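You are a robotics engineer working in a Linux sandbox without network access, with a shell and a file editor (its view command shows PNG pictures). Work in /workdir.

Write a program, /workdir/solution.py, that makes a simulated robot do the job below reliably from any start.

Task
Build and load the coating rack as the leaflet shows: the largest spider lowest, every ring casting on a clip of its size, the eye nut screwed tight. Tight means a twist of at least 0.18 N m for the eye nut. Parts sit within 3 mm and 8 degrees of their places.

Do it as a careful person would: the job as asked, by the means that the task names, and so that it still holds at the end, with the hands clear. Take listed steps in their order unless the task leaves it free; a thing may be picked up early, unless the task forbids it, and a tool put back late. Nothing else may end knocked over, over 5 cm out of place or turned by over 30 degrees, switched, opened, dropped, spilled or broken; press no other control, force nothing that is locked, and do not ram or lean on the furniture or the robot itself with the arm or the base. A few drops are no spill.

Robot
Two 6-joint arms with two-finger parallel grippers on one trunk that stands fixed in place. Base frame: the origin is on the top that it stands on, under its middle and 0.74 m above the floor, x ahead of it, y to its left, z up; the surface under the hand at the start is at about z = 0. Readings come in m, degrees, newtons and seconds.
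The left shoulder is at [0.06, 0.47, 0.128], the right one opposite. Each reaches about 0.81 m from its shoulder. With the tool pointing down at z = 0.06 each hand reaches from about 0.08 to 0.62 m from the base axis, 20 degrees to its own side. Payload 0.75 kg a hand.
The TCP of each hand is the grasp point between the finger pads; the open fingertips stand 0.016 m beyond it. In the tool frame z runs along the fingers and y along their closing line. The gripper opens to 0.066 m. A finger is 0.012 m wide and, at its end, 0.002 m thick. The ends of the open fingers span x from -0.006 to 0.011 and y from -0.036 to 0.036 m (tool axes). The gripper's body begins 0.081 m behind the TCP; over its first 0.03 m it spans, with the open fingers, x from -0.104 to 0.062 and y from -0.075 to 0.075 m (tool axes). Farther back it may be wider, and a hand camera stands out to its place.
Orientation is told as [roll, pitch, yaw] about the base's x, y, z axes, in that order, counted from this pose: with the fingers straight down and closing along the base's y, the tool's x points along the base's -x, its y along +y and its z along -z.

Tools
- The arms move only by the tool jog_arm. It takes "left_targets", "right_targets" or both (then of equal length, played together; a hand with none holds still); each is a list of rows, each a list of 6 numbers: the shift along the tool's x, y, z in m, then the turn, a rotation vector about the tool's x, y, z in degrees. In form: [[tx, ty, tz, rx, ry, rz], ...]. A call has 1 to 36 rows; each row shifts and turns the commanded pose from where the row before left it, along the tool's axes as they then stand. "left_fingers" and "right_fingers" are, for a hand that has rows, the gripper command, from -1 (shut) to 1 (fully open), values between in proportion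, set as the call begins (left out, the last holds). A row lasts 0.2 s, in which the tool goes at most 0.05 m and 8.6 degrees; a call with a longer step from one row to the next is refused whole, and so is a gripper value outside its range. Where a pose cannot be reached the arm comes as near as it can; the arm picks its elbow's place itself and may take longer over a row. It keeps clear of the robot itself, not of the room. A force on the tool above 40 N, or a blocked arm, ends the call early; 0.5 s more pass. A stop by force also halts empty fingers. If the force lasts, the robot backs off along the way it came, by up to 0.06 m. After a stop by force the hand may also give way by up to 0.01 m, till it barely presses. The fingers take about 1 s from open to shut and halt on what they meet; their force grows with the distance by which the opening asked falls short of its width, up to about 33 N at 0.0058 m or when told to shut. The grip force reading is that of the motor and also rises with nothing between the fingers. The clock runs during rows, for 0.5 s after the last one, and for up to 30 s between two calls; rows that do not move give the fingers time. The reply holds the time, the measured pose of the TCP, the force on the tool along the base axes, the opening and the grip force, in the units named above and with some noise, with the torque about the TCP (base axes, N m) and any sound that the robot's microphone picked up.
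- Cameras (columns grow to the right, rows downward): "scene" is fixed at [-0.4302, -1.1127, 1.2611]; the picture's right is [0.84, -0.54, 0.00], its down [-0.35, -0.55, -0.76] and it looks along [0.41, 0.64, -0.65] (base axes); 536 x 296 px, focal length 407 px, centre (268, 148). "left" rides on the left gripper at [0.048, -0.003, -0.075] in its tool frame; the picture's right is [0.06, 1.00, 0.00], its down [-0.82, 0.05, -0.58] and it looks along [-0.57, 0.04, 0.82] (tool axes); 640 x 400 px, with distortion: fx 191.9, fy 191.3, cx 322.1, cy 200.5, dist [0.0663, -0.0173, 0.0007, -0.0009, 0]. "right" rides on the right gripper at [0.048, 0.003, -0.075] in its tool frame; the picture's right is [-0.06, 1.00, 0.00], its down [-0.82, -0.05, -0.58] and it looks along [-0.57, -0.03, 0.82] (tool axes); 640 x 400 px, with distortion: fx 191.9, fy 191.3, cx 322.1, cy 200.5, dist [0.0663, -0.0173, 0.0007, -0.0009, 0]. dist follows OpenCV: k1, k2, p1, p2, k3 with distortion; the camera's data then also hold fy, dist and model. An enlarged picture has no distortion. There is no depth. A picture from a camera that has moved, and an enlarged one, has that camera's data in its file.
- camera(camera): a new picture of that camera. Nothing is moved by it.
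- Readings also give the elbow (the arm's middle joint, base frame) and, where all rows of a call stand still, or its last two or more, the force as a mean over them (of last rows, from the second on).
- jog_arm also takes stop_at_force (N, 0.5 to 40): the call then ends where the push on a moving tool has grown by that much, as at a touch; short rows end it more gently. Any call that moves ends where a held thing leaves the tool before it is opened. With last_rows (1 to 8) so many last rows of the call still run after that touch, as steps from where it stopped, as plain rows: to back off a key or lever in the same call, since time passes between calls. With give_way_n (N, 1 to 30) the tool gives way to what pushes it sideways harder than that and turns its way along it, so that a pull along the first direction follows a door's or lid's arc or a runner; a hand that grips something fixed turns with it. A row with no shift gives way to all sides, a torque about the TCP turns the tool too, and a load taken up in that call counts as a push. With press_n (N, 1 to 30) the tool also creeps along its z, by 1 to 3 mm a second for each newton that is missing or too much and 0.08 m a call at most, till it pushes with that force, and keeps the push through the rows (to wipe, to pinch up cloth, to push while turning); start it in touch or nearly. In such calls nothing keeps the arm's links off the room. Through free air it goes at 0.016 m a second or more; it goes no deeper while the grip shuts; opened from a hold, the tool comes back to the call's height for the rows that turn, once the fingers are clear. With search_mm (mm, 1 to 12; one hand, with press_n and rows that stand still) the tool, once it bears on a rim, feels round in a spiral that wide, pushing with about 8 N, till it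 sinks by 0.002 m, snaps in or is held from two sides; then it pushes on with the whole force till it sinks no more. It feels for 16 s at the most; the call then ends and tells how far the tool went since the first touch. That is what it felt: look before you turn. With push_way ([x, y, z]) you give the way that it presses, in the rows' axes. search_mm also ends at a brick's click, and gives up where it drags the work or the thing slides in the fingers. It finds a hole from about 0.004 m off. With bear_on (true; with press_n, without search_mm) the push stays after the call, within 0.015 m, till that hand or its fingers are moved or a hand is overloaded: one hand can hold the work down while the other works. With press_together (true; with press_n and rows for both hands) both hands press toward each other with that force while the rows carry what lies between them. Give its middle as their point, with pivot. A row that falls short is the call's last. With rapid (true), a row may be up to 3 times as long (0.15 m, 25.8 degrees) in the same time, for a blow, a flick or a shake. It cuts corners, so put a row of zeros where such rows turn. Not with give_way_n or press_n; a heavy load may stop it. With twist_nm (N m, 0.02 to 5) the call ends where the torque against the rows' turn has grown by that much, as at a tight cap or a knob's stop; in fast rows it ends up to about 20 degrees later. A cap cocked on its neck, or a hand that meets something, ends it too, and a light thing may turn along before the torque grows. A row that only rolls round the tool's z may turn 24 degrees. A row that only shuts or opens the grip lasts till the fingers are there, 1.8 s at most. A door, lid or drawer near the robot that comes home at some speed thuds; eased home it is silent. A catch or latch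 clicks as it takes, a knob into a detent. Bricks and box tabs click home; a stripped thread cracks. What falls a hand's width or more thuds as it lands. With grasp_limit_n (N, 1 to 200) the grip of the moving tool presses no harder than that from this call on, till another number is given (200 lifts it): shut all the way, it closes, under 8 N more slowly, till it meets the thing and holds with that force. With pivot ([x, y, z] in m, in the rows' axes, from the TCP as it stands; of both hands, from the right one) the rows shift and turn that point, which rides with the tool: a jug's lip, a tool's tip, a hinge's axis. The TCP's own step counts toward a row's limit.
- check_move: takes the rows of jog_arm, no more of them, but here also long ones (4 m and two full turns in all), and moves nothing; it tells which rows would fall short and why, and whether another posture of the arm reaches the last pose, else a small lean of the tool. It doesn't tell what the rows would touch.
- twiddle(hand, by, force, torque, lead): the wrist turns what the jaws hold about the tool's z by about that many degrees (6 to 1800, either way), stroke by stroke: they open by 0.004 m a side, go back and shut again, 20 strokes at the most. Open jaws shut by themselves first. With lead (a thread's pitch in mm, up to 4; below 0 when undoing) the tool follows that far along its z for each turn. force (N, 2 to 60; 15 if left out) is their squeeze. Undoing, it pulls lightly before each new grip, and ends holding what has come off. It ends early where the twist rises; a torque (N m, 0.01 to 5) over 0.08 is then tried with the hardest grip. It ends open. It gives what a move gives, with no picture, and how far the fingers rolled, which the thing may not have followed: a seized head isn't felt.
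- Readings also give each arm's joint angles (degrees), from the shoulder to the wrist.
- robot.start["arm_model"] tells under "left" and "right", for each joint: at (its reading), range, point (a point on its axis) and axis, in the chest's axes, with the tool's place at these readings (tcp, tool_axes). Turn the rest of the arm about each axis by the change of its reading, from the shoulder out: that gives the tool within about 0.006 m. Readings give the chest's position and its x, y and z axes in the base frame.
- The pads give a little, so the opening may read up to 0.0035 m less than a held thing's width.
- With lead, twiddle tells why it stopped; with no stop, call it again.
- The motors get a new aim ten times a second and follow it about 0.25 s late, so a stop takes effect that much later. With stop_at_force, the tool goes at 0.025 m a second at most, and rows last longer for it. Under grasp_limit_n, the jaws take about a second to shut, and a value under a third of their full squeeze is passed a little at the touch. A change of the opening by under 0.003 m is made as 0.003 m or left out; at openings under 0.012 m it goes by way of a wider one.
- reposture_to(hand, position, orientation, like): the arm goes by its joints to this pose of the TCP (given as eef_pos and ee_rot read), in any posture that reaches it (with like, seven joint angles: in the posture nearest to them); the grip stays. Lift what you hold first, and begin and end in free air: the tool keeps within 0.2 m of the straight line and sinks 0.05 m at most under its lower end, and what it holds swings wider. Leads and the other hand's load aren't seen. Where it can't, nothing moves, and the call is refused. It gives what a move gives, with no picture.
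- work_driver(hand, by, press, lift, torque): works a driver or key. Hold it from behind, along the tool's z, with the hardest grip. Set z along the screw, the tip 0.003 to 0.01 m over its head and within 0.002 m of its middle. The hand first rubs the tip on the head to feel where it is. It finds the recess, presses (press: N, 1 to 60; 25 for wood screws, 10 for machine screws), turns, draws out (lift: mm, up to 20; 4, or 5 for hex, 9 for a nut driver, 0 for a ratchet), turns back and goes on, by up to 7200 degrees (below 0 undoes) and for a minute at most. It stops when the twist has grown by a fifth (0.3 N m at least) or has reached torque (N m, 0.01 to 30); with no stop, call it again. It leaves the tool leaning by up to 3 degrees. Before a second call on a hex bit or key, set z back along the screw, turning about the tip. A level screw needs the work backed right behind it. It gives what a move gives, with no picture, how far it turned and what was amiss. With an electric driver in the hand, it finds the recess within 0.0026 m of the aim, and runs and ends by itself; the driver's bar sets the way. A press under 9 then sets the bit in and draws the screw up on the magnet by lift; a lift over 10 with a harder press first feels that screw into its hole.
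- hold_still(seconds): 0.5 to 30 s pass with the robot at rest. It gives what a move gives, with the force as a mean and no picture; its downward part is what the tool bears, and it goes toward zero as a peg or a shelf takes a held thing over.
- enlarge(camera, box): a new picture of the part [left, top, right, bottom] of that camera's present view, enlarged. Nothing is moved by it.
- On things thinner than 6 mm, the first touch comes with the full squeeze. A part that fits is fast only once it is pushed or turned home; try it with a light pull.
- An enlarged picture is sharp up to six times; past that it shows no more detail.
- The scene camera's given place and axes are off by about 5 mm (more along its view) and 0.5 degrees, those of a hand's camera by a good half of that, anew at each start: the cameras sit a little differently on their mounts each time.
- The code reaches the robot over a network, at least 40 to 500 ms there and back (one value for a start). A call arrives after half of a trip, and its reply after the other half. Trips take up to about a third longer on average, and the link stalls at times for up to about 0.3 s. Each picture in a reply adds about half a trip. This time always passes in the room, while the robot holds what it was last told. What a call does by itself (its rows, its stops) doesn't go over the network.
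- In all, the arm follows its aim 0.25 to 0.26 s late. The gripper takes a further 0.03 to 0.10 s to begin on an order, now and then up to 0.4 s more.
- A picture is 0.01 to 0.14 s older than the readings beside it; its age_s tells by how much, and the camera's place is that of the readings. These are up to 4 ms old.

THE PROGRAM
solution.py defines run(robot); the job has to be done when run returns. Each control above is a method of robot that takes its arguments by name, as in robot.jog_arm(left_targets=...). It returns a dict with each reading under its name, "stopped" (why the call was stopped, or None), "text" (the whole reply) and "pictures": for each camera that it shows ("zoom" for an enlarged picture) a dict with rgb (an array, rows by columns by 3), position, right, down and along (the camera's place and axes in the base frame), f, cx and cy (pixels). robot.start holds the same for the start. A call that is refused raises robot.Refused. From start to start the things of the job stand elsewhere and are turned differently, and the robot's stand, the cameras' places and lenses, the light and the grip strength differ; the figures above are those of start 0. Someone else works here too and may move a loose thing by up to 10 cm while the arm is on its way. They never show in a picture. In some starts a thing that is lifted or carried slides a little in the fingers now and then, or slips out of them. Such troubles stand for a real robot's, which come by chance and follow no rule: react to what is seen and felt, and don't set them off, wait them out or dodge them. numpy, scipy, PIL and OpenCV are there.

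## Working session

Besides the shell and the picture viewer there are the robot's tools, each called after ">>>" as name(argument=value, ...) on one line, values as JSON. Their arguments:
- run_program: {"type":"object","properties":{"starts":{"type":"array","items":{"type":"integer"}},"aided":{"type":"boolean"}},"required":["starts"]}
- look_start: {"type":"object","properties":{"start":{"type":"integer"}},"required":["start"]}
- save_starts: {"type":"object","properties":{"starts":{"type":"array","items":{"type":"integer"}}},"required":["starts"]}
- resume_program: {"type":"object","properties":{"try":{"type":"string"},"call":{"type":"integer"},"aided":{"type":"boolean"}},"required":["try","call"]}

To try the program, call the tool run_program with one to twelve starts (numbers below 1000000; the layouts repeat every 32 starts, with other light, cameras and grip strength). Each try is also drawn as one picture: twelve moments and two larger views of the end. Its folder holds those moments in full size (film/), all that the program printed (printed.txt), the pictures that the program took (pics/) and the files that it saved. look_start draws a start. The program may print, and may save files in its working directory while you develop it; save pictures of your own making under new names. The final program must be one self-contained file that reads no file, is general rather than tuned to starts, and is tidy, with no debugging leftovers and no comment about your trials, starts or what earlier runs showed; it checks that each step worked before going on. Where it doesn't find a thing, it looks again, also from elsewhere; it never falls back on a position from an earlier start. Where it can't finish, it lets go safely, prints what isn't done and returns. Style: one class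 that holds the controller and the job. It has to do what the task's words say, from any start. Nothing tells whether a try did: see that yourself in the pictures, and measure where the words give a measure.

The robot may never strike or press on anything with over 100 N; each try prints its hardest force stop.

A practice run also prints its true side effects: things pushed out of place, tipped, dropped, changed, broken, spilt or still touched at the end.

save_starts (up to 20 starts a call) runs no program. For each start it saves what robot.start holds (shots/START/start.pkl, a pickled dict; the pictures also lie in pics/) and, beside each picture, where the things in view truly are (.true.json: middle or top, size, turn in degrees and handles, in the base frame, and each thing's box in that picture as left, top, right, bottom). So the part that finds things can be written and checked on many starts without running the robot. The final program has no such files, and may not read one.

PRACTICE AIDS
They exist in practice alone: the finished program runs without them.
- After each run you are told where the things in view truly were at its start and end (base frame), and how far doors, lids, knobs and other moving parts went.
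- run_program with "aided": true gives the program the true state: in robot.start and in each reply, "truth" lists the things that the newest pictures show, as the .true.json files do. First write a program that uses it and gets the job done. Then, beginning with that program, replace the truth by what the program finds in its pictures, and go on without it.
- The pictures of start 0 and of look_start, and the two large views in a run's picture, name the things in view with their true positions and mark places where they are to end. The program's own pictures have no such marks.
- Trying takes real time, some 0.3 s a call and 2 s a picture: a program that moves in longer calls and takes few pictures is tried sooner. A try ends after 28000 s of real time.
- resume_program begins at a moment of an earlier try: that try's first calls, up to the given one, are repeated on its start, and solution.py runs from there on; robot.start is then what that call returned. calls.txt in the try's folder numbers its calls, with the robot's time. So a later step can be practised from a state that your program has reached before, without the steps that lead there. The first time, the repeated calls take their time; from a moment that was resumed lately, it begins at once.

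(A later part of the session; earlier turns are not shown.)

View /workdir/view/a.png

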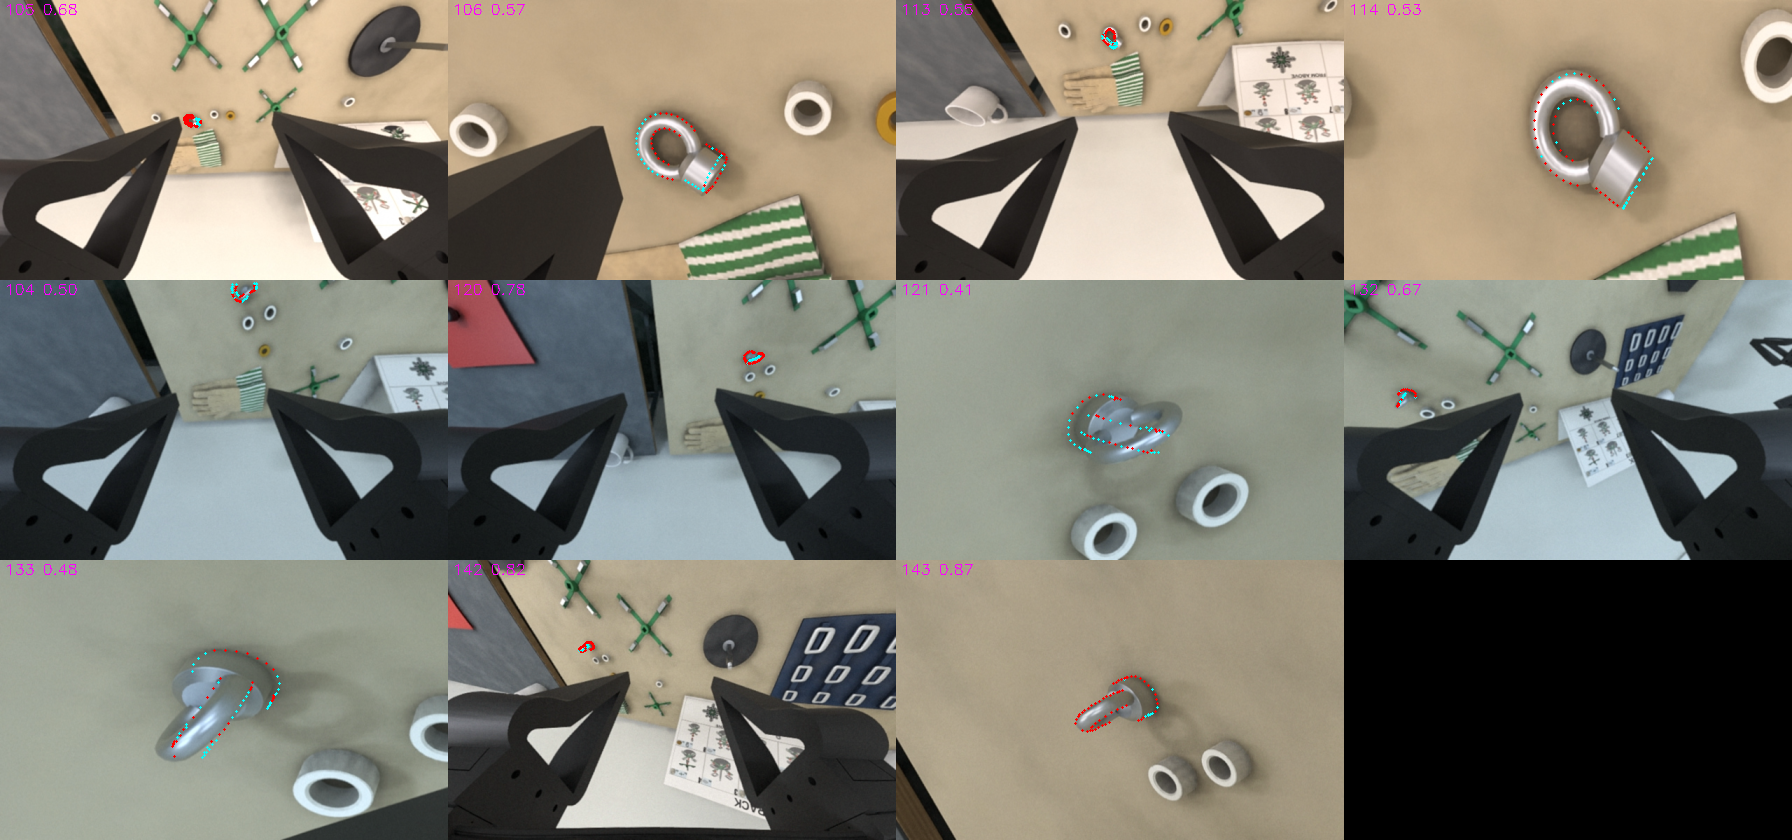

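```bash
cd /workdir; ls; ls src dev runs; wc -l src/*.py; cat src/a_geom.py
```

```text
dev
pics
runs
shots
solution.py
src
start0
view
dev:
a1.py
a2.py
a3.py
a4.py
a5.py
a6.py
a7.py
b1.py
b2.py
base.py
build.sh
bundle.py
cal11r.pkl
cam.py
core.py
fing.py
fit.py
g1.py
g2.py
g3.py
geo1.py
geo2.py
geo3.py
kin.py
look.py
m1.py
mont.py
off.py
p1.py
rect.py
sheet.py
tags.py
truth.py
v.py
wrap.py
x1.py
x2.py
zero.py

runs:
002_start1
004_start11
005_start11
006_start1
006_start11
007_start11
008_start11
009_start11
010_start11
011_start11
012_start11
013_start11
014_start11
014_start12
014_start4
015_start11
015_start13
015_start23
015_start31
015_start4
015_start7

src:
a_geom.py
b_shapes.py
c_vision.py
d_motion.py
e_seeing.py
z_end.py
  183 src/a_geom.py
  186 src/b_shapes.py
  134 src/c_vision.py
  198 src/d_motion.py
  318 src/e_seeing.py
    3 src/z_end.py
 1022 total
"""Builds and loads the coating rack with two arms and their hand cameras.

Every thing is found by fitting its known outline to edges in the pictures. The joint and
camera errors are calibrated on the stand and the tray first. Each part is then measured
before the grip, in the fingers, and again where it ends.
"""
import itertools
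from types import SimpleNamespace

import cv2
import numpy as np
from numpy.linalg import inv, norm
from scipy.ndimage import gaussian_filter1d, grey_closing, maximum_filter
from scipy.spatial.distance import cdist
from scipy.spatial.transform import Rotation

MM = 1e-3
DEG = np.pi / 180
X, Y, Z = np.eye(3)


# ---------------------------------------------------------------- poses (4 x 4 matrices)

def shift(x=0.0, y=0.0, z=0.0):
    pose = np.eye(4)
    pose[:3, 3] = x, y, z
    return pose


def turn(axis, angle):
    pose = np.eye(4)
    pose[:3, :3] = cv2.Rodrigues(np.asarray(axis, float) * angle)[0]
    return pose


def from_twist(twist):
    return shift(*twist[:3]) @ turn(twist[3:], 1.0)


def to_twist(pose):
    return np.r_[pose[:3, 3], Rotation.from_matrix(pose[:3, :3]).as_rotvec()]


def from_axes(position, axes):
    pose = shift(*position)
    pose[:3, :3] = Rotation.from_matrix(np.transpose(axes)).as_matrix()
    return pose


def flat(x, y, yaw=0.0, z=0.0):
    return shift(x, y, z) @ turn(Z, yaw)


def yaw_of(pose):
    return np.arctan2(pose[1, 0], pose[0, 0])


def carried(pose, points):
    return points @ pose[:3, :3].T + pose[:3, 3]


def unit(vectors):
    return vectors / np.maximum(norm(vectors, axis=-1, keepdims=True), 1e-12)


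def apart(a, b):
    """Distance between two poses, seen from above."""
    return norm(a[:2, 3] - b[:2, 3])


# ---------------------------------------------------------------- the arms

HANDS = ('left', 'right')
OTHER = {'left': 'right', 'right': 'left'}
SENSE = {'left': -1, 'right': 1}
SHOULDER = {'left': np.array([0.06, 0.47, 0.128]), 'right': np.array([0.06, -0.47, 0.128])}
UPPER_ARM, FOREARM, HAND_LENGTH = np.array([0.0595, 0, 0.3]), 0.3, 0.1998
LONGEST_REACH = 0.597
JOINT_LOW = np.array([-120, -95, 15, -150, 12, -168]) * DEG
JOINT_HIGH = np.array([120, 66, 168, 150, 121, 168]) * DEG
STIFFNESS = np.array([80, 80, 80, 40, 40, 10])
DOWN = turn(Y, np.pi)
FULL_OPENING = 0.066
FINGERTIP = 0.0165
PAD = np.array([0.003, 0, 0.0115])
MOUNT = {hand: from_axes((0.0475, 0.0028 * s, -0.0753),
                         [(-0.0597 * s, 0.9982, 0), (-0.8168, -0.0489 * s, -0.5748),
                          (-0.5738, -0.0343 * s, 0.8183)]) for hand, s in SENSE.items()}
# Boxes round the gripper in mm (x, |y|, z from and to); the first four ride on a finger.
GRIPPER_BOXES = MM * np.array([
    (-3, 9, 0, 5, 9, 16.5), (-8, 12, 0, 10, -2, 9), (-18, 20, 0, 20, -24, -2),
    (-29, 33, 0, 27, -72, -24), (-25, 25, 0, 79, -102, -70), (20, 65, 0, 11, -94, -67),
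    (-120, -20, 0, 25, -140, -89), (-38, 38, 0, 38, -228, -100)])
GAP_WORTH = np.array([3, 2.5, 1.5, 1.2, 1, 1, 1, 1])


def chain(hand, q):
    """The tool's pose, and a point on each joint's axis with that axis' direction."""
    s = SENSE[hand]
    links = (SHOULDER[hand], 0 * Z, UPPER_ARM, FOREARM * Z, 0 * Z, 0 * Z)
    pose, points, axes = np.eye(4), [], []
    for link, axis, angle in zip(links, (s * Z, Y, Y, s * Z, Y, s * Z), q):
        pose = pose @ shift(*link) @ turn(axis, angle)
        points.append(pose[:3, 3])
        axes.append(pose[:3, :3] @ axis)
    return pose @ shift(z=HAND_LENGTH), np.array(points), np.array(axes)


def jacobian(hand, q, point=None):
    pose, points, axes = chain(hand, q)
    point = pose[:3, 3] if point is None else point
    return np.hstack([np.cross(axes, point - points), axes]).T


def gravity_levers(hand, q):
    return -jacobian(hand, q, carried(chain(hand, q)[0], -0.13 * Z))[2]


def wrist_of(hand, pose):
    return pose[:3, 3] - HAND_LENGTH * pose[:3, 2] - SHOULDER[hand]


def solve_joints(hand, pose):
    """Joint angles with the elbow up; a pose beyond reach gives the stretched arm."""
    wrist, upper = wrist_of(hand, pose), norm(UPPER_ARM)
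    out, length = norm(wrist[:2]), norm(wrist)
    bend = np.arccos(min(1.0, (upper ** 2 + length ** 2 - FOREARM ** 2) / (2 * upper * length)))
    first = np.arctan2(out, wrist[2]) - bend
    second = np.arctan2(out - upper * np.sin(first), wrist[2] - upper * np.cos(first))
    first -= np.arctan2(UPPER_ARM[0], UPPER_ARM[2])
    bearing = np.arctan2(wrist[1], wrist[0])
    rest = turn(Y, -second) @ turn(Z, -bearing) @ pose
    s = SENSE[hand]
    return np.array([s * bearing, first, second - first, s * np.arctan2(rest[1, 2], rest[0, 2]),
                     np.arccos(np.clip(rest[2, 2], -1, 1)), s * np.arctan2(rest[2, 1], -rest[2, 0])])


def reach_left(hand, pose):
    """How far (m, with 1 degree as 1 mm) a pose lies within the arm's limits."""
    spare = LONGEST_REACH - norm(wrist_of(hand, pose))
    if spare < 0:
        return spare
    q = solve_joints(hand, pose)
    return min(spare, np.min(np.minimum(q - JOINT_LOW, JOINT_HIGH - q)) / DEG * MM)


def leaned(hand, pose):
    """The pose, leaning toward the shoulder just as far as the arm needs to get there."""
    across = unit(np.cross(pose[:3, 3] - SHOULDER[hand], Z))
    place = shift(*pose[:3, 3])
    for _ in range(40):
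        if norm(wrist_of(hand, pose)) <= LONGEST_REACH:
            break
        pose = place @ turn(across, 2 * DEG) @ inv(place) @ pose
    return pose


def facing(eye, target, yaw):
    """The tool's pose that puts the camera at `eye` with `target` in the clear part of its view."""
    pose = turn(Z, yaw) @ DOWN
    have, want = pose[:3, :3] @ unit(np.array([-.14, 0, 1])), unit(np.subtract(target, eye))
    axis = np.cross(have, want)
    swing = turn(unit(axis), np.arctan2(norm(axis), have @ want))
    return shift(*eye) @ swing @ pose @ shift(-MOUNT['left'][0, 3], 0, -MOUNT['left'][2, 3])


def room_around(hand, pose, opening, balls):
    """The gap between the gripper and forearm and these balls, and under the gripper's body."""
    boxes = GRIPPER_BOXES.copy()
    boxes[:4, 2:4] += opening / 2
    local = carried(inv(pose), balls[:, :3])
    local[:, 1] = np.abs(local[:, 1])
    near = norm(local, axis=1) < .28 + balls[:, 3]
    outside = np.maximum(boxes[:, 0::2] - local[near, None], local[near, None] - boxes[:, 1::2])
    gaps = (norm(np.maximum(outside, 0), axis=2) - balls[near, 3:]) * GAP_WORTH
    elbow, wrist = chain(hand, solve_joints(hand, pose))[1][2:4]
    forearm = cdist(np.linspace(elbow, wrist, 8), balls[:, :3]) - balls[:, 3] - .04
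    body = boxes[3:].copy()
    body[:, 2] = -body[:, 3]
    floor = pose[2, 3] + np.minimum(body[:, 0::2] * pose[2, :3], body[:, 1::2] * pose[2, :3]).sum(1)
    return min(gaps.min(initial=1.0), forearm.min(), floor.min())
```

```bash
cd /workdir; cat src/b_shapes.py; cat src/c_vision.py
```

```text
# ---------------------------------------------------------------- shapes of the things (mm)
# An outline is a table of samples: place, direction along the edge, direction outward, the
# rounded box section there (half width, half height, radius) and the weights of red, green
# and blue under which the thing is brighter than what lies around it, and of any change at all.

GREEN, BRASS, WHITE, BLUE = (-.7, 1, -.3, 0), (.5, .5, -1, 0), (0, 0, 1, 0), (-.8, 0, .4, 0)
DARK, LIGHT, BRIGHT_STEEL = (-.33, -.33, -.34, 0), (.33, .33, .34, 0), (-.7, 0, 1.4, 0)
STEEL, MIRROR = (-1.5, 0, 1.5, 0), (-.7, 0, .7, .5)
SHARP = (0, 0, 0)
TO_METRES = np.repeat([MM, 1, 1, MM, 1], (3, 3, 3, 3, 4))
FLANGE_TOP, POST_TOP, STUD_TOP = 0.016, 0.124, 0.148
RING_ON_TRAY, RING_ON_ARM = 0.020, 0.003
TRAY_HALF = np.array([0.112, 0.135])
# size: reach of the spider's arms, place of its clips, turn of its hole; the half length and
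# half width of the ring's hole and the ring's wall
SIZES = {'large': (104.4, 75, 0, 19, 8.1, 8.1), 'medium': (87, 62, 45, 15.7, 7.1, 7),
         'small': (70, 50, 0, 12, 6.1, 5.9)}
# Half of a ring's outer edge: shares of the hole's half length and half width, plus walls.
RING_EDGE = np.array([(0, -1, 0, -.94), (1, -1, .3, -.89), (1, -1, .95, -.55), (1, -1, 1, 0),
                      (1, 1, .81, .2), (1, 1, .64, .75), (1, 1, .1, 1.2), (.55, 1, 0, 1.38),
                      (0, 1, 0, 1.43)])
NUT = SimpleNamespace(radius=11.4, barrel=15.5, eye=29.5, eye_radius=14.3, wire=3.9)


def samples(places, along, outward, section, colour):
    parts = (places, along, outward, section, colour)
    return np.hstack([np.broadcast_to(part, (len(places), np.shape(part)[-1])) for part in parts])


def line(start, end, outward, section, colour, count):
    start, way = np.array(start, float), np.subtract(end, start)
    along = unit(way)
    outward = unit(outward - along * (along @ outward))
    places = start + np.outer((np.arange(count) + .5) / count, way)
    return samples(places, along, outward, section, colour)


def bar(start, end, across, section, colour, count):
    return np.vstack([line(start, end, side * across, section, colour, count) for side in (1, -1)])


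def circle(radius, z, side, section, colour, count, first=0, last=360):
    angles = (first + (np.arange(count) + .5) / count * (last - first)) * DEG
    out = np.c_[np.cos(angles), np.sin(angles), 0 * angles]
    return samples(out * radius + z * Z, np.cross(Z, out), out * side, section, colour)


def cylinder(radius, height, colour, count, first=0, last=360):
    return circle(radius - 1, height / 2, 1, (1, height / 2, .4), colour, count, first, last)


def moved(edges, pose):
    rotation = pose[:3, :3].T
    return np.hstack([carried(pose, edges[:, :3]), edges[:, 3:6] @ rotation,
                      edges[:, 6:9] @ rotation, edges[:, 9:]])


def around(edges, count):
    return np.vstack([moved(edges, turn(Z, 2 * np.pi * k / count)) for k in range(count)])


def beads(start, end, radius):
    """Balls (x, y, z, radius) in a row: the body of a thing, for sight lines and clearance."""
    count = 1 + int(np.ceil(norm(np.subtract(end, start)) / radius))
    return np.c_[np.linspace(start, end, count), np.full(count, radius)]


def hoop(radius, z, ball):
    out = circle(radius, z, 1, SHARP, WHITE, int(2 * np.pi * radius / ball) + 1)[:, :3]
    return np.c_[out, np.full(len(out), ball)]


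def moved_balls(balls, pose):
    return np.c_[carried(pose, balls[:, :3]), balls[:, 3]]


def shape(edges, balls, colour, blob, symmetry, width=0, height=0, rests=(np.eye(4),), step=3):
    """blob: radius and height of the patch by which the thing is first noticed; symmetry: the
    turns that leave it the same (0: any); rests: how it can lie; step: the first search's grid."""
    edges = np.vstack(edges) * TO_METRES
    return SimpleNamespace(edges=edges, balls=np.vstack(balls) * MM, colour=np.array(colour[:3]),
                           blob=np.array(blob) * MM, symmetry=symmetry, width=width * MM,
                           height=height * MM, rests=rests, step=step * MM,
                           radius=norm(edges[:, :3] - height * MM / 2 * Z, axis=1).max())


def spider_shape(tip, clip, hole_turn, half_length, half_width, _):
    section, z = (.745 * half_width, .7, .4), 1.9
    long, wide = .9 * half_length - 4.25, half_width - 3.3
    hole = line((5.3, -4, 19.7), (5.3, 4, 19.7), -X, SHARP, LIGHT, 3)
    arm = np.vstack([
        bar((16, 0, z), (clip - long - 9, 0, z), Y, section, GREEN, 7),
        bar((tip - 5, 0, z), (tip - 1, 0, z), Y, section, GREEN, 2),
        line((tip - 1, -3, z), (tip - 1, 3, z), X, (1, .7, .4), GREEN, 3),
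        bar((clip - long + 1, 0, 14.9), (clip + long - 1, 0, 14.9), Y, (wide, .2, 0), WHITE, 3),
        bar((clip, -2.5, 14.9), (clip, 2.5, 14.9), X, (long, .2, 0), WHITE, 2),
        cylinder(12.25, 20, GREEN, 4, 33, 57), moved(hole, turn(Z, hole_turn * DEG))])
    body = np.vstack([beads((16, 0, z), (tip - 4, 0, z), 4),
                      beads((clip - long, 0, 10), (clip + long, 0, 10), 4.5)])
    balls = [moved_balls(body, turn(Z, k * np.pi / 2)) for k in range(4)] + [(0, 0, 10, 12.3)]
    return shape([around(arm, 4)], balls, GREEN, (13, 12), 4, 24.5, 20)


def ring_shape(half_length, half_width, wall):
    """Its origin lies under the middle of the hole; the bulged side is toward +y."""
    hole = np.array([half_length, half_width])
    outer = np.c_[RING_EDGE[:, :2] * hole + RING_EDGE[:, 2:] * wall, np.full(len(RING_EDGE), 2.5)]
    inner = np.c_[np.array([(0, 1), (1, 1), (1, -1), (0, -1)]) * hole, np.full(4, 3.2)]
    edges = []
    for points, half in ((outer, 2.5), (inner, .8)):
        for start, end in zip(points, points[1:]):
            out, count = unit(np.cross(end - start, Z)), int(norm(end - start) / 3.5) + 1
            for mirror in ((1, 1, 1), (-1, 1, 1)):
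                edges.append(line((start - half * out) * mirror, (end - half * out) * mirror,
                                  out * mirror, (half,) * 3, WHITE, count))
    a, b = hole + wall / 2
    corners = [(a, -b, 2.5), (a, b + 1, 2.5), (-a, b + 1, 2.5), (-a, -b, 2.5), (a, -b, 2.5)]
    balls = [beads(p, q, wall / 2) for p, q in zip(corners, corners[1:])]
    return shape(edges, balls, WHITE, (.8 * a, 3), 1, np.ptp(outer[:, 1]), 5, step=2)


def nut_shape():
    """Its eye stands in the plane of x and z."""
    wire, upright = (NUT.wire,) * 3, shift(z=NUT.eye) @ turn(X, np.pi / 2)
    eye = [circle(NUT.eye_radius, 0, 1, wire, MIRROR, 26, -35, 215),
           circle(NUT.eye_radius, 0, -1, wire, MIRROR, 14, -25, 205)]
    edges = [moved(np.vstack(eye), upright), circle(NUT.radius - 1, 1, 1, (1, 1, .9), MIRROR, 24),
             bar(1.5 * Z, (NUT.barrel - 1.5) * Z, X, (NUT.radius,) * 3, MIRROR, 6)]
    balls = [moved_balls(hoop(NUT.eye_radius, 0, NUT.wire), upright), hoop(5.5, 5.5, 6), hoop(5.5, 11, 6)]
    lying = shift(0, 24 * MM, 13.6 * MM) @ turn(X, 102.5 * DEG)
    return shape(edges, balls, STEEL, (17, 12), 1, 2 * NUT.wire, 48, (lying, np.eye(4)), 1.6)


def leaflet_shape():
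    lean = np.array([148, 0, 257])
    edges = [line((0, -205, 0), (0, 205, 0), -X, SHARP, WHITE, 24)]
    edges += [line(210 * side, 210 * side + .4 * lean, side, SHARP, WHITE, 8) for side in (Y, -Y)]
    rows = [share * lean + 12 * unit(np.cross(Y, lean)) for share in np.linspace(.03, .97, 15)]
    rows += [(185 - 37 * share, 0, 257 * share) for share in np.linspace(.04, .9, 10)]
    balls = [beads(row - 200 * Y, row + 200 * Y, 14) for row in np.array(rows)]
    return shape(edges, balls, WHITE, (0, 0), 1, step=10)


def tray_shape():
    section = (1, 3, .5)
    sides = np.vstack([line((110.9, -125, 3), (110.9, 125, 3), X, section, BLUE, 16),
                       line((-102, 133.9, 3), (102, 133.9, 3), Y, section, BLUE, 16)])
    balls = [beads((x, -123, 0), (x, 123, 0), 14) for x in np.linspace(-100, 100, 9)]
    return shape([around(sides, 2)], balls, BLUE, (120, 6), 2, step=10)


def finger_edges(opening):
    corners = np.array([(-2.5, 0, 16.5), (8.3, 0, 16.5), (7.45, 2.1, 16.1), (-17.9, 4.1, -24.8),
                        (12.63, 14.66, -11.8)]) + opening / MM / 2 * Y
    edges = []
    for side in (1, -1):
        back, front, outer, up_back, up_outer = corners * (1, side, 1)
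        edges += [line(back + X, front - X, np.array([0, -side, .3]), SHARP, DARK, 6),
                  line(back - Z, up_back, np.array([-.3, -side, 0]), SHARP, DARK, 12),
                  line(outer - Z, up_outer, np.array([1, 0, .5]), SHARP, DARK, 12)]
    return np.vstack(edges) * TO_METRES


POST_BALLS = [beads((0, 0, 22), (0, 0, 122), 7), beads((0, 0, 130), (0, 0, 144), 4)]
SHAPES = {
    'stand': shape([circle(64, 5.2, 1, (2, 5.2, 1), DARK, 56), circle(13.9, 16.5, 1, SHARP, LIGHT, 16),
                    bar((0, 0, 135), (0, 0, 144), X, (3.9, 3.9, 3.9), BRIGHT_STEEL, 5)],
                   POST_BALLS + [hoop(58, 3, 8), hoop(42, 1, 9)], DARK, (66, 10), 0, step=6),
    'post': shape([around(line((5, -4, 16.3), (5, 4, 16.3), X, SHARP, DARK, 8), 4),
                   bar((0, 0, 17), (0, 0, 26), X, (5, 5, 0), DARK, 8),
                   circle(13.9, 16, 1, SHARP, LIGHT, 24)],
                  [beads((0, 0, 22), (0, 0, 122), 5.5)], DARK, (0, 0), 4, step=.6),
    'spacer': shape([circle(11.9, 15.8, 1, SHARP, WHITE, 28), circle(7.5, 15.3, -1, SHARP, WHITE, 20)],
                    [hoop(7, 5, 5), hoop(7.5, 11.5, 4.5)], BRIGHT_STEEL, (12, 14), 0, 24, 16, step=1.5),
    'collar': shape([cylinder(13.9, 9.8, BRASS, 32), circle(6.5, 9, -1, SHARP, BRASS, 16)],
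                    [hoop(9.3, 5, 4.8)], BRASS, (14, 7), 0, 28, 10, step=2),
    'nut': nut_shape(), 'leaflet': leaflet_shape(), 'tray': tray_shape(),
    **{size + ' spider': spider_shape(*sizes) for size, sizes in SIZES.items()},
    **{size + ' ring': ring_shape(*sizes[3:]) for size, sizes in SIZES.items()}}
SPIDERS = tuple(size + ' spider' for size in SIZES)
RINGS = tuple(size + ' ring' for size in SIZES)
MAST = np.vstack([beads((0, 0, 0), (0, 0, .06), .055), beads((0, 0, .06), (-.02, 0, .4), .035)])


# The room's walls, just beyond the table's far and left edges, as huge balls placed from the stand.
WALLS = np.array([(100.43, 0, 0, 100), (0, 100.72, 0, 100)])
# ---------------------------------------------------------------- fitting outlines to pictures

def project(picture, points):
    """Pixels of points that are given in the camera's frame."""
    depth = np.maximum(points[..., 2], 1e-3)
    x, y = points[..., 0] / depth, points[..., 1] / depth
    k1, k2, p1, p2 = picture.get('dist', np.zeros(4))[:4]
    r2 = np.minimum(x * x + y * y, 4.5)
    gain = 1 + k1 * r2 + k2 * r2 * r2
    u = x * gain + 2 * p1 * x * y + p2 * (r2 + 2 * x * x)
    v = y * gain + 2 * p2 * x * y + p1 * (r2 + 2 * y * y)
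    return np.stack([u * picture['f'] + picture['cx'] - .5,
                     v * picture.get('fy', picture['f']) + picture['cy'] - .5], -1)


def pixels_at(image, uv):
    return cv2.remap(image, uv.astype(np.float32), None, cv2.INTER_LINEAR,
                     borderMode=cv2.BORDER_REPLICATE)


def in_frame(picture, uv, border=4):
    rows, columns = picture['rgb'].shape[:2]
    return np.all((uv > border) & (uv < (columns - 1 - border, rows - 1 - border)), axis=-1)


def silhouette(edges, eye):
    """The point of each section that a sight line grazes, and the outward normal there."""
    centre, along, out = edges[:, :3], edges[:, 3:6], edges[:, 6:9]
    wide, high, radius = edges[:, 9:10], edges[:, 10:11], edges[:, 11:12]
    up = np.cross(along, out)
    points = centre
    for _ in range(2):
        normal = unit(np.cross(along, points - eye))
        normal *= np.where(np.sum(normal * out, 1, keepdims=True) < 0, -1, 1)
        corner = np.sign(np.sum(normal * up, 1, keepdims=True))
        points = centre + out * (wide - radius) + up * (high - radius) * corner + normal * radius
    return points, normal


def edge_pixels(picture, seen, edges):
    """For a thing at `seen` in the camera's frame: its outline in space and in the picture."""
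    points, normal = silhouette(edges, inv(seen)[:3, 3])
    uv = project(picture, carried(seen, points))
    along = unit(project(picture, carried(seen, points + 1e-5 * edges[:, 3:6])) - uv)
    outward = (project(picture, carried(seen, points + 1e-5 * normal)) - uv) / 1e-5
    across = along[:, ::-1] * (-1, 1)
    scale = np.sum(across * outward, 1)
    return SimpleNamespace(points=points, normal=normal, uv=uv, along=along,
                           across=across * np.sign(scale)[:, None], scale=np.abs(scale) + 1e-6)


def behind_balls(points, eye, balls):
    sight = points - eye
    length = norm(sight, axis=1, keepdims=True)
    centres = balls[:, :3] - eye
    depth = sight / length @ centres.T
    miss = np.sum(centres ** 2, 1) - depth ** 2
    return np.any((miss < balls[:, 3] ** 2) & (depth < length - balls[:, 3]) & (depth > 0), axis=1)


def behind_fingers(points, eye, opening):
    """Points and eye in the tool's frame; the sight lines are judged where they pass the tips."""
    rise = points[..., 2:] - eye[2]
    tips = eye + (points - eye) * (FINGERTIP - eye[2]) / np.maximum(rise, 1e-3)
    x, beyond = tips[..., 0], np.abs(tips[..., 1]) - opening / 2
    inner = beyond > -1.5 * MM + np.maximum(0, -2.5 * MM - x) * (4.5 * opening + .05)
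    outer = x < np.maximum(-1 * MM, 10 * MM - beyond * .25)
    between = (np.abs(points[..., 1]) < opening / 2 - MM) & (points[..., 2] < FINGERTIP)
    return inner & outer & ~between | (rise[..., 0] < 5 * MM)


def nearest_edges(picture, outline, colours, reach):
    """How far outward (m) the picture's edge lies from each sample, and whether there is one."""
    span = np.maximum(reach * outline.scale, 1.5)[:, None]
    half = min(np.ceil(np.median(span) * 1.5), 90) + 3
    steps = np.arange(-half, half + .1, .5)
    grid = outline.uv[:, None] + outline.across[:, None] * steps[:, None]
    rgb = sum(pixels_at(picture['image'], grid + side * outline.along[:, None]) for side in (-1, 0, 1))
    change = gaussian_filter1d(rgb, 1.8, axis=1, order=1) / -1.5
    slope = np.einsum('nmc,nc->nm', change, colours[:, :3]) + colours[:, 3:] * norm(change, axis=2)
    peak = (slope[:, 1:-1] >= slope[:, :-2]) & (slope[:, 1:-1] > slope[:, 2:])
    weight = peak * np.minimum(slope[:, 1:-1], 20 + .2 * slope[:, 1:-1])
    best = np.argmax(weight * np.exp(-(steps[1:-1] / span) ** 2), axis=1) + 1
    before, at, after = (slope[np.arange(len(best)), best + k] for k in (-1, 0, 1))
    offset = steps[best] + .25 * (before - after) / np.minimum(before - 2 * at + after, -1e-6)
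    return offset / outline.scale, (at > 2.5) & (np.abs(offset) < 1.3 * span[:, 0])


def fit_outline(picture, seen, edges, prior, reach):
    """Refines `seen`. prior: the information matrix of a twist from it, in the thing's axes."""
    start = seen
    for width in np.geomspace(reach, .6 * MM, 5):
        outline = edge_pixels(picture, seen, edges)
        offset, found = nearest_edges(picture, outline, edges[:, 12:], width)
        rows = np.hstack([outline.normal, np.cross(outline.points, outline.normal)])
        noise = np.hypot(.3 / outline.scale, .12 * MM)
        gone, step = to_twist(inv(start) @ seen), np.zeros(6)
        for spread in (1, .5, .3, .3):
            scale = np.maximum(spread * width, noise)
            weight = found / noise ** 2 / (1 + ((offset - rows @ step) / scale) ** 2) ** 2 / 3
            information = rows.T * weight @ rows
            pull = rows.T @ (weight * offset)
            step = np.linalg.solve(information + prior, pull - prior @ gone)
        seen = seen @ from_twist(step)
    good = found & (np.abs(offset - rows @ step) < np.maximum(.6 * MM, .8 / outline.scale))
    return SimpleNamespace(seen=seen, information=information, pull=pull - information @ step,
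                           count=int(good.sum()), share=good.mean(), good=good, outline=outline)


def best_on_grid(picture, camera, edges, pose, centre, radius, yaws, step):
    """The pose, slid over the table and turned about `centre`, whose outline best meets edges."""
    blur = max(.7, .55 * step * picture['f'] / norm(camera[:3, 3] - pose[:3, 3]))
    shrink = min(1.0, 1.5 / blur)
    image = cv2.resize(picture['image'], None, fx=shrink, fy=shrink, interpolation=cv2.INTER_AREA)
    image = cv2.GaussianBlur(image, (0, 0), blur * shrink)
    dv, du = (slope * 2.5 * blur * shrink for slope in np.gradient(image, axis=(0, 1)))
    ticks = np.arange(-round(radius / step), round(radius / step) + 1) * step
    slides = np.array([(x, y, 0) for x in ticks for y in ticks if np.hypot(x, y) < radius + step])
    best = (-np.inf, pose)
    for yaw in yaws:
        turned = shift(*centre) @ turn(Z, yaw) @ shift(*-centre) @ pose
        seen = inv(camera) @ turned
        outline = edge_pixels(picture, seen, edges)
        uv = project(picture, carried(seen, outline.points)[:, None] + slides @ camera[:3, :3])
        small = (uv + .5) * shrink - .5
        across = outline.across[:, None]
        slope = pixels_at(du, small) * across[..., :1] + pixels_at(dv, small) * across[..., 1:]
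        contrast = edges[:, 15:] * norm(slope, axis=2) - np.einsum('nmc,nc->nm', slope, edges[:, 12:15])
        score = np.sum((np.tanh(contrast / 18) + contrast / 250) * in_frame(picture, uv), axis=0)
        if score.max() > best[0]:
            best = (score.max(), shift(*slides[score.argmax()]) @ turned)
    return best[1]
```

```bash
cd /workdir; cat src/d_motion.py; cat src/z_end.py
```

```text
# ---------------------------------------------------------------- the controller and the job

# Spread of the joints' offsets, of their sag and of the camera's seat, and of one look's noise.
ERROR_SPREAD = np.r_[np.array([1, 1.5, 1.5, 3, 3, 3]) * DEG, .001, .02, .03, .15, .15, .001,
                     .003, .003, .004, .01, .01, .01]
LOOK_NOISE = np.repeat([.25 * MM, .08 * DEG], 3)
FINGER_NOISE = np.repeat([.15 * MM, .4 * DEG], 3)
# How far a thing may be from where it is expected: shifts and turns about the room's axes.
ROUGHLY = np.array([.02, .02, .015, .07, .07, .3])
LOOSELY = np.array([.03, .03, .002, .015, .015, .5])
RESTING = np.array([.01, .01, .0015, .006, .006, .3])
ON_POST = np.array([.002, .002, .0015, .02, .02, .2])
IN_FINGERS = np.array([.003, .003, .002, .05, .05, .05])
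SEARCH_PLACES = {
    'left': ((.28, .28), (.18, .15), (.42, .40), (.30, .0), (.45, .1), (.15, .4), (.3, .6)),
    'right': ((.30, -.15), (.47, -.35), (.18, -.42), (.62, -.28), (.46, .0), (.33, -.5), (.15, -.1),
              (.55, -.6), (.3, .1))}


class RackBuilder:
    """Drives both arms, keeps track of the things on the table and does the job.

    A step that fails raises RuntimeError; the step above it tries again or gives up.
    """

    def __init__(self, robot):
        self.robot = robot
        self.reply = robot.start
        self.aim = {hand: self.reading(hand) for hand in HANDS}
        self.aim_unsure = dict.fromkeys(HANDS, True)
        self.lag_learned = {hand: np.zeros((3, 6)) for hand in HANDS}
        self.errors = {hand: np.zeros(18) for hand in HANDS}
        self.lens = {hand: robot.start['pictures'][hand] for hand in HANDS}
        self.told_mount = {hand: inv(self.reading(hand)) @ self.told_camera(self.lens[hand])
                           for hand in HANDS}
        self.held = dict.fromkeys(HANDS)
        self.stand, self.things, self.sightings = None, [], []
        self.random = np.random.default_rng(1)

    # ------------------------------------------------------------ where the arms are

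    def reading(self, hand):
        pose = shift(*self.reply[hand + '_eef_pos'])
        pose[:3, :3] = Rotation.from_euler('xyz', self.reply[hand + '_ee_rot'], degrees=True).as_matrix()
        return pose @ DOWN

    @staticmethod
    def told_camera(picture):
        return from_axes(picture['position'], [picture[axis] for axis in ('right', 'down', 'along')])

    def joints(self, hand):
        return solve_joints(hand, self.reading(hand))

    def joint_errors(self, hand, q):
        return self.errors[hand][:6] + self.errors[hand][6:12] * gravity_levers(hand, q)

    def tool(self, hand, q=None):
        """Where the tool truly is at these (or the present) joint readings."""
        q = self.joints(hand) if q is None else q
        return chain(hand, q + self.joint_errors(hand, q))[0]

    def joints_for(self, hand, pose):
        q = solve_joints(hand, pose)
        return q - self.joint_errors(hand, q - self.joint_errors(hand, q))

    def mount(self, hand):
        return MOUNT[hand] @ from_twist(self.errors[hand][12:])

    def opening(self, hand):
        return self.reply[hand + '_gripper_width']

    # ------------------------------------------------------------ moving

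    def lag(self, hand, q, way):
        """Command minus reading while each joint slides `way` (-1, 1), or rests mid-play (0)."""
        out = norm(wrist_of(hand, chain(hand, q)[0])[:2])
        level = np.sin(q[1] + q[2])
        low = np.array([-.12, .39 - 4.85 * out, -.8 * level, -.13, -.16, -.12]) * DEG
        high = np.array([.12, .34 - 1.55 * out, -.1 * level, .13, .16, .12]) * DEG
        low, high = low + self.lag_learned[hand][-1], high + self.lag_learned[hand][1]
        return (high + low) / 2 + way * (high - low) / 2

    def drive(self, hand, commands, pace=1.0, rest=3, **options):
        """Sends the arm through these joint commands; False if something stopped it."""
        rows = []
        for q in commands:
            target = chain(hand, q)[0]
            way = to_twist(inv(self.aim[hand]) @ target)
            count = int(max(norm(way[:3]) / .035, norm(way[3:]) / (7.5 * DEG)) / pace) + 1
            for left in range(count, 0, -1):
                step = to_twist(inv(self.aim[hand]) @ target) / left
                self.aim[hand] = self.aim[hand] @ from_twist(step)
                rows.append(np.r_[step[:3], step[3:] / DEG].tolist())
        rows += [[0.0] * 6] * rest
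        for first in range(0, len(rows), 36):
            self.reply = self.robot.jog_arm(**{hand + '_targets': rows[first:first + 36]}, **options)
            if self.reply['stopped']:
                self.lose_aim(hand)
                return False
        return True

    def lose_aim(self, hand):
        q = self.joints(hand)
        self.aim[hand] = chain(hand, q + self.lag(hand, q, 0))[0]
        self.aim_unsure[hand] = True

    def renew_aim(self, hand):
        """In free air: gives the arm an absolute aim, from which rows can be counted again."""
        aim = self.aim[hand]
        try:
            self.reply = self.robot.reposture_to(
                hand=hand, position=aim[:3, 3].tolist(),
                orientation=Rotation.from_matrix((aim @ DOWN)[:3, :3]).as_euler('xyz', True).tolist(),
                like=list(self.reply[hand + '_joint angles']))
            self.aim_unsure[hand] = False
        except self.robot.Refused:
            pass

    def follow(self, hand, path, **options):
        """Takes the joint readings along this path, with the friction's lag made up for."""
        path = [self.joints(hand)] + list(path)
        ways = [np.clip((b - a) / (.1 * DEG), -1, 1) for a, b in zip(path, path[1:])]
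        commands = [q + self.lag(hand, q, way) for q, way in zip(path, ways[:1] + ways)]
        return self.drive(hand, commands, **options)

    def straight(self, hand, start, goal, step=.02):
        way = to_twist(inv(start) @ goal)
        count = int(max(norm(way[:3]) / step, norm(way[3:]) / (6 * DEG))) + 1
        return [self.joints_for(hand, leaned(hand, start @ from_twist(way * k / count)))
                for k in range(1, count + 1)]

    def glide(self, hand, goal, pace=.4, **options):
        return self.follow(hand, self.straight(hand, self.tool(hand), goal, .03 * pace), pace=pace,
                           **options)

    def rise(self, hand, height, pace=.5):
        return self.glide(hand, shift(z=height) @ self.tool(hand), pace)

    def settle(self, hand, goal, within=.5 * MM, tries=8):
        """Nudges the joints that are off, and learns their play, until the tool is at the goal."""
        wanted = self.joints_for(hand, goal)
        effect = jacobian(hand, wanted) * np.array([1, 1, .7, .07, .07, .07])[:, None]
        for _ in range(tries):
            q = self.joints(hand)
            if norm(effect @ (wanted - q)) < within:
                return True
            way = np.sign(wanted - q) * (norm(effect, axis=0) * np.abs(wanted - q) > .4 * within)
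            if not self.drive(hand, [np.where(way, wanted, q) + self.lag(hand, q, way)]):
                return False
            short = np.clip(wanted - self.joints(hand), -.3 * DEG, .3 * DEG)
            for side in (-1, 1):
                learned = self.lag_learned[hand][side] + .45 * short * (way == side)
                self.lag_learned[hand][side] = np.clip(learned, -.8 * DEG, .8 * DEG)
        return norm(effect @ (wanted - self.joints(hand))) < 3 * within

    def obstacles(self, *besides):
        skipped = besides + tuple(self.held.values())
        walls = [WALLS + (*self.stand.pose[:3, 3], 0)] if self.stand else []
        return np.vstack([MAST] + walls + [moved_balls(thing.shape.balls, thing.pose) for thing in self.things
                                           if not any(thing is other for other in skipped)])

    def room_to_pass(self, hand, pose, balls):
        gap = room_around(hand, pose, self.opening(hand), balls)
        thing = self.held[hand]
        if thing:
            load = moved_balls(thing.shape.balls, pose @ thing.grip)
            gap = min(gap, np.min(cdist(load[:, :3], balls[:, :3]) - balls[:, 3] - load[:, 3:]))
        return gap

    def travel(self, hand, goal):
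        """Up, across at the lowest height that clears everything known, and down to the goal."""
        if self.aim_unsure[hand] and self.tool(hand)[2, 3] > .06:
            self.renew_aim(hand)
        start, balls, best = self.tool(hand), self.obstacles(), (-np.inf, None)
        needed = min(.02, *(self.room_to_pass(hand, end, balls) - 2 * MM for end in (start, goal)))
        for height in (.07, .12, .17, .21, .25, .3, .35):
            ends = [shift(z=max(0, height - end[2, 3])) @ end for end in (start, goal)]
            up, down = self.straight(hand, start, ends[0]), self.straight(hand, goal, ends[1])[::-1]
            count = int(np.abs((down[0] - up[-1]) * (1.8, 1.8, 1.3, 1, 1, 1)).max() / (7 * DEG)) + 2
            across = np.linspace(up[-1], down[0], count)
            poses = [self.tool(hand, q) for q in np.linspace(up[-1], down[0], 2 * count)]
            gap = min(min(self.room_to_pass(hand, pose, balls), pose[2, 3] - .03) for pose in poses)
            if gap > best[0]:
                best = (gap, up + list(across[1:]) + down[1:] + [self.joints_for(hand, leaned(hand, goal))])
            if gap > needed:
                break
        if not self.follow(hand, best[1], rest=4):
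            raise RuntimeError(f'the {hand} arm was stopped on its way')

    def park(self, hand):
        goal = flat(.25, SHOULDER[hand][1], z=.27) @ DOWN
        if norm(self.tool(hand)[:3, 3] - goal[:3, 3]) > .05:
            self.travel(hand, goal)

    def set_fingers(self, hand, opening, **options):
        command = float(np.clip(2 * opening / FULL_OPENING - 1, -1, 1))
        self.drive(hand, [], rest=2, **{hand + '_fingers': command}, **options)


def run(robot):
    RackBuilder(robot).run()
```

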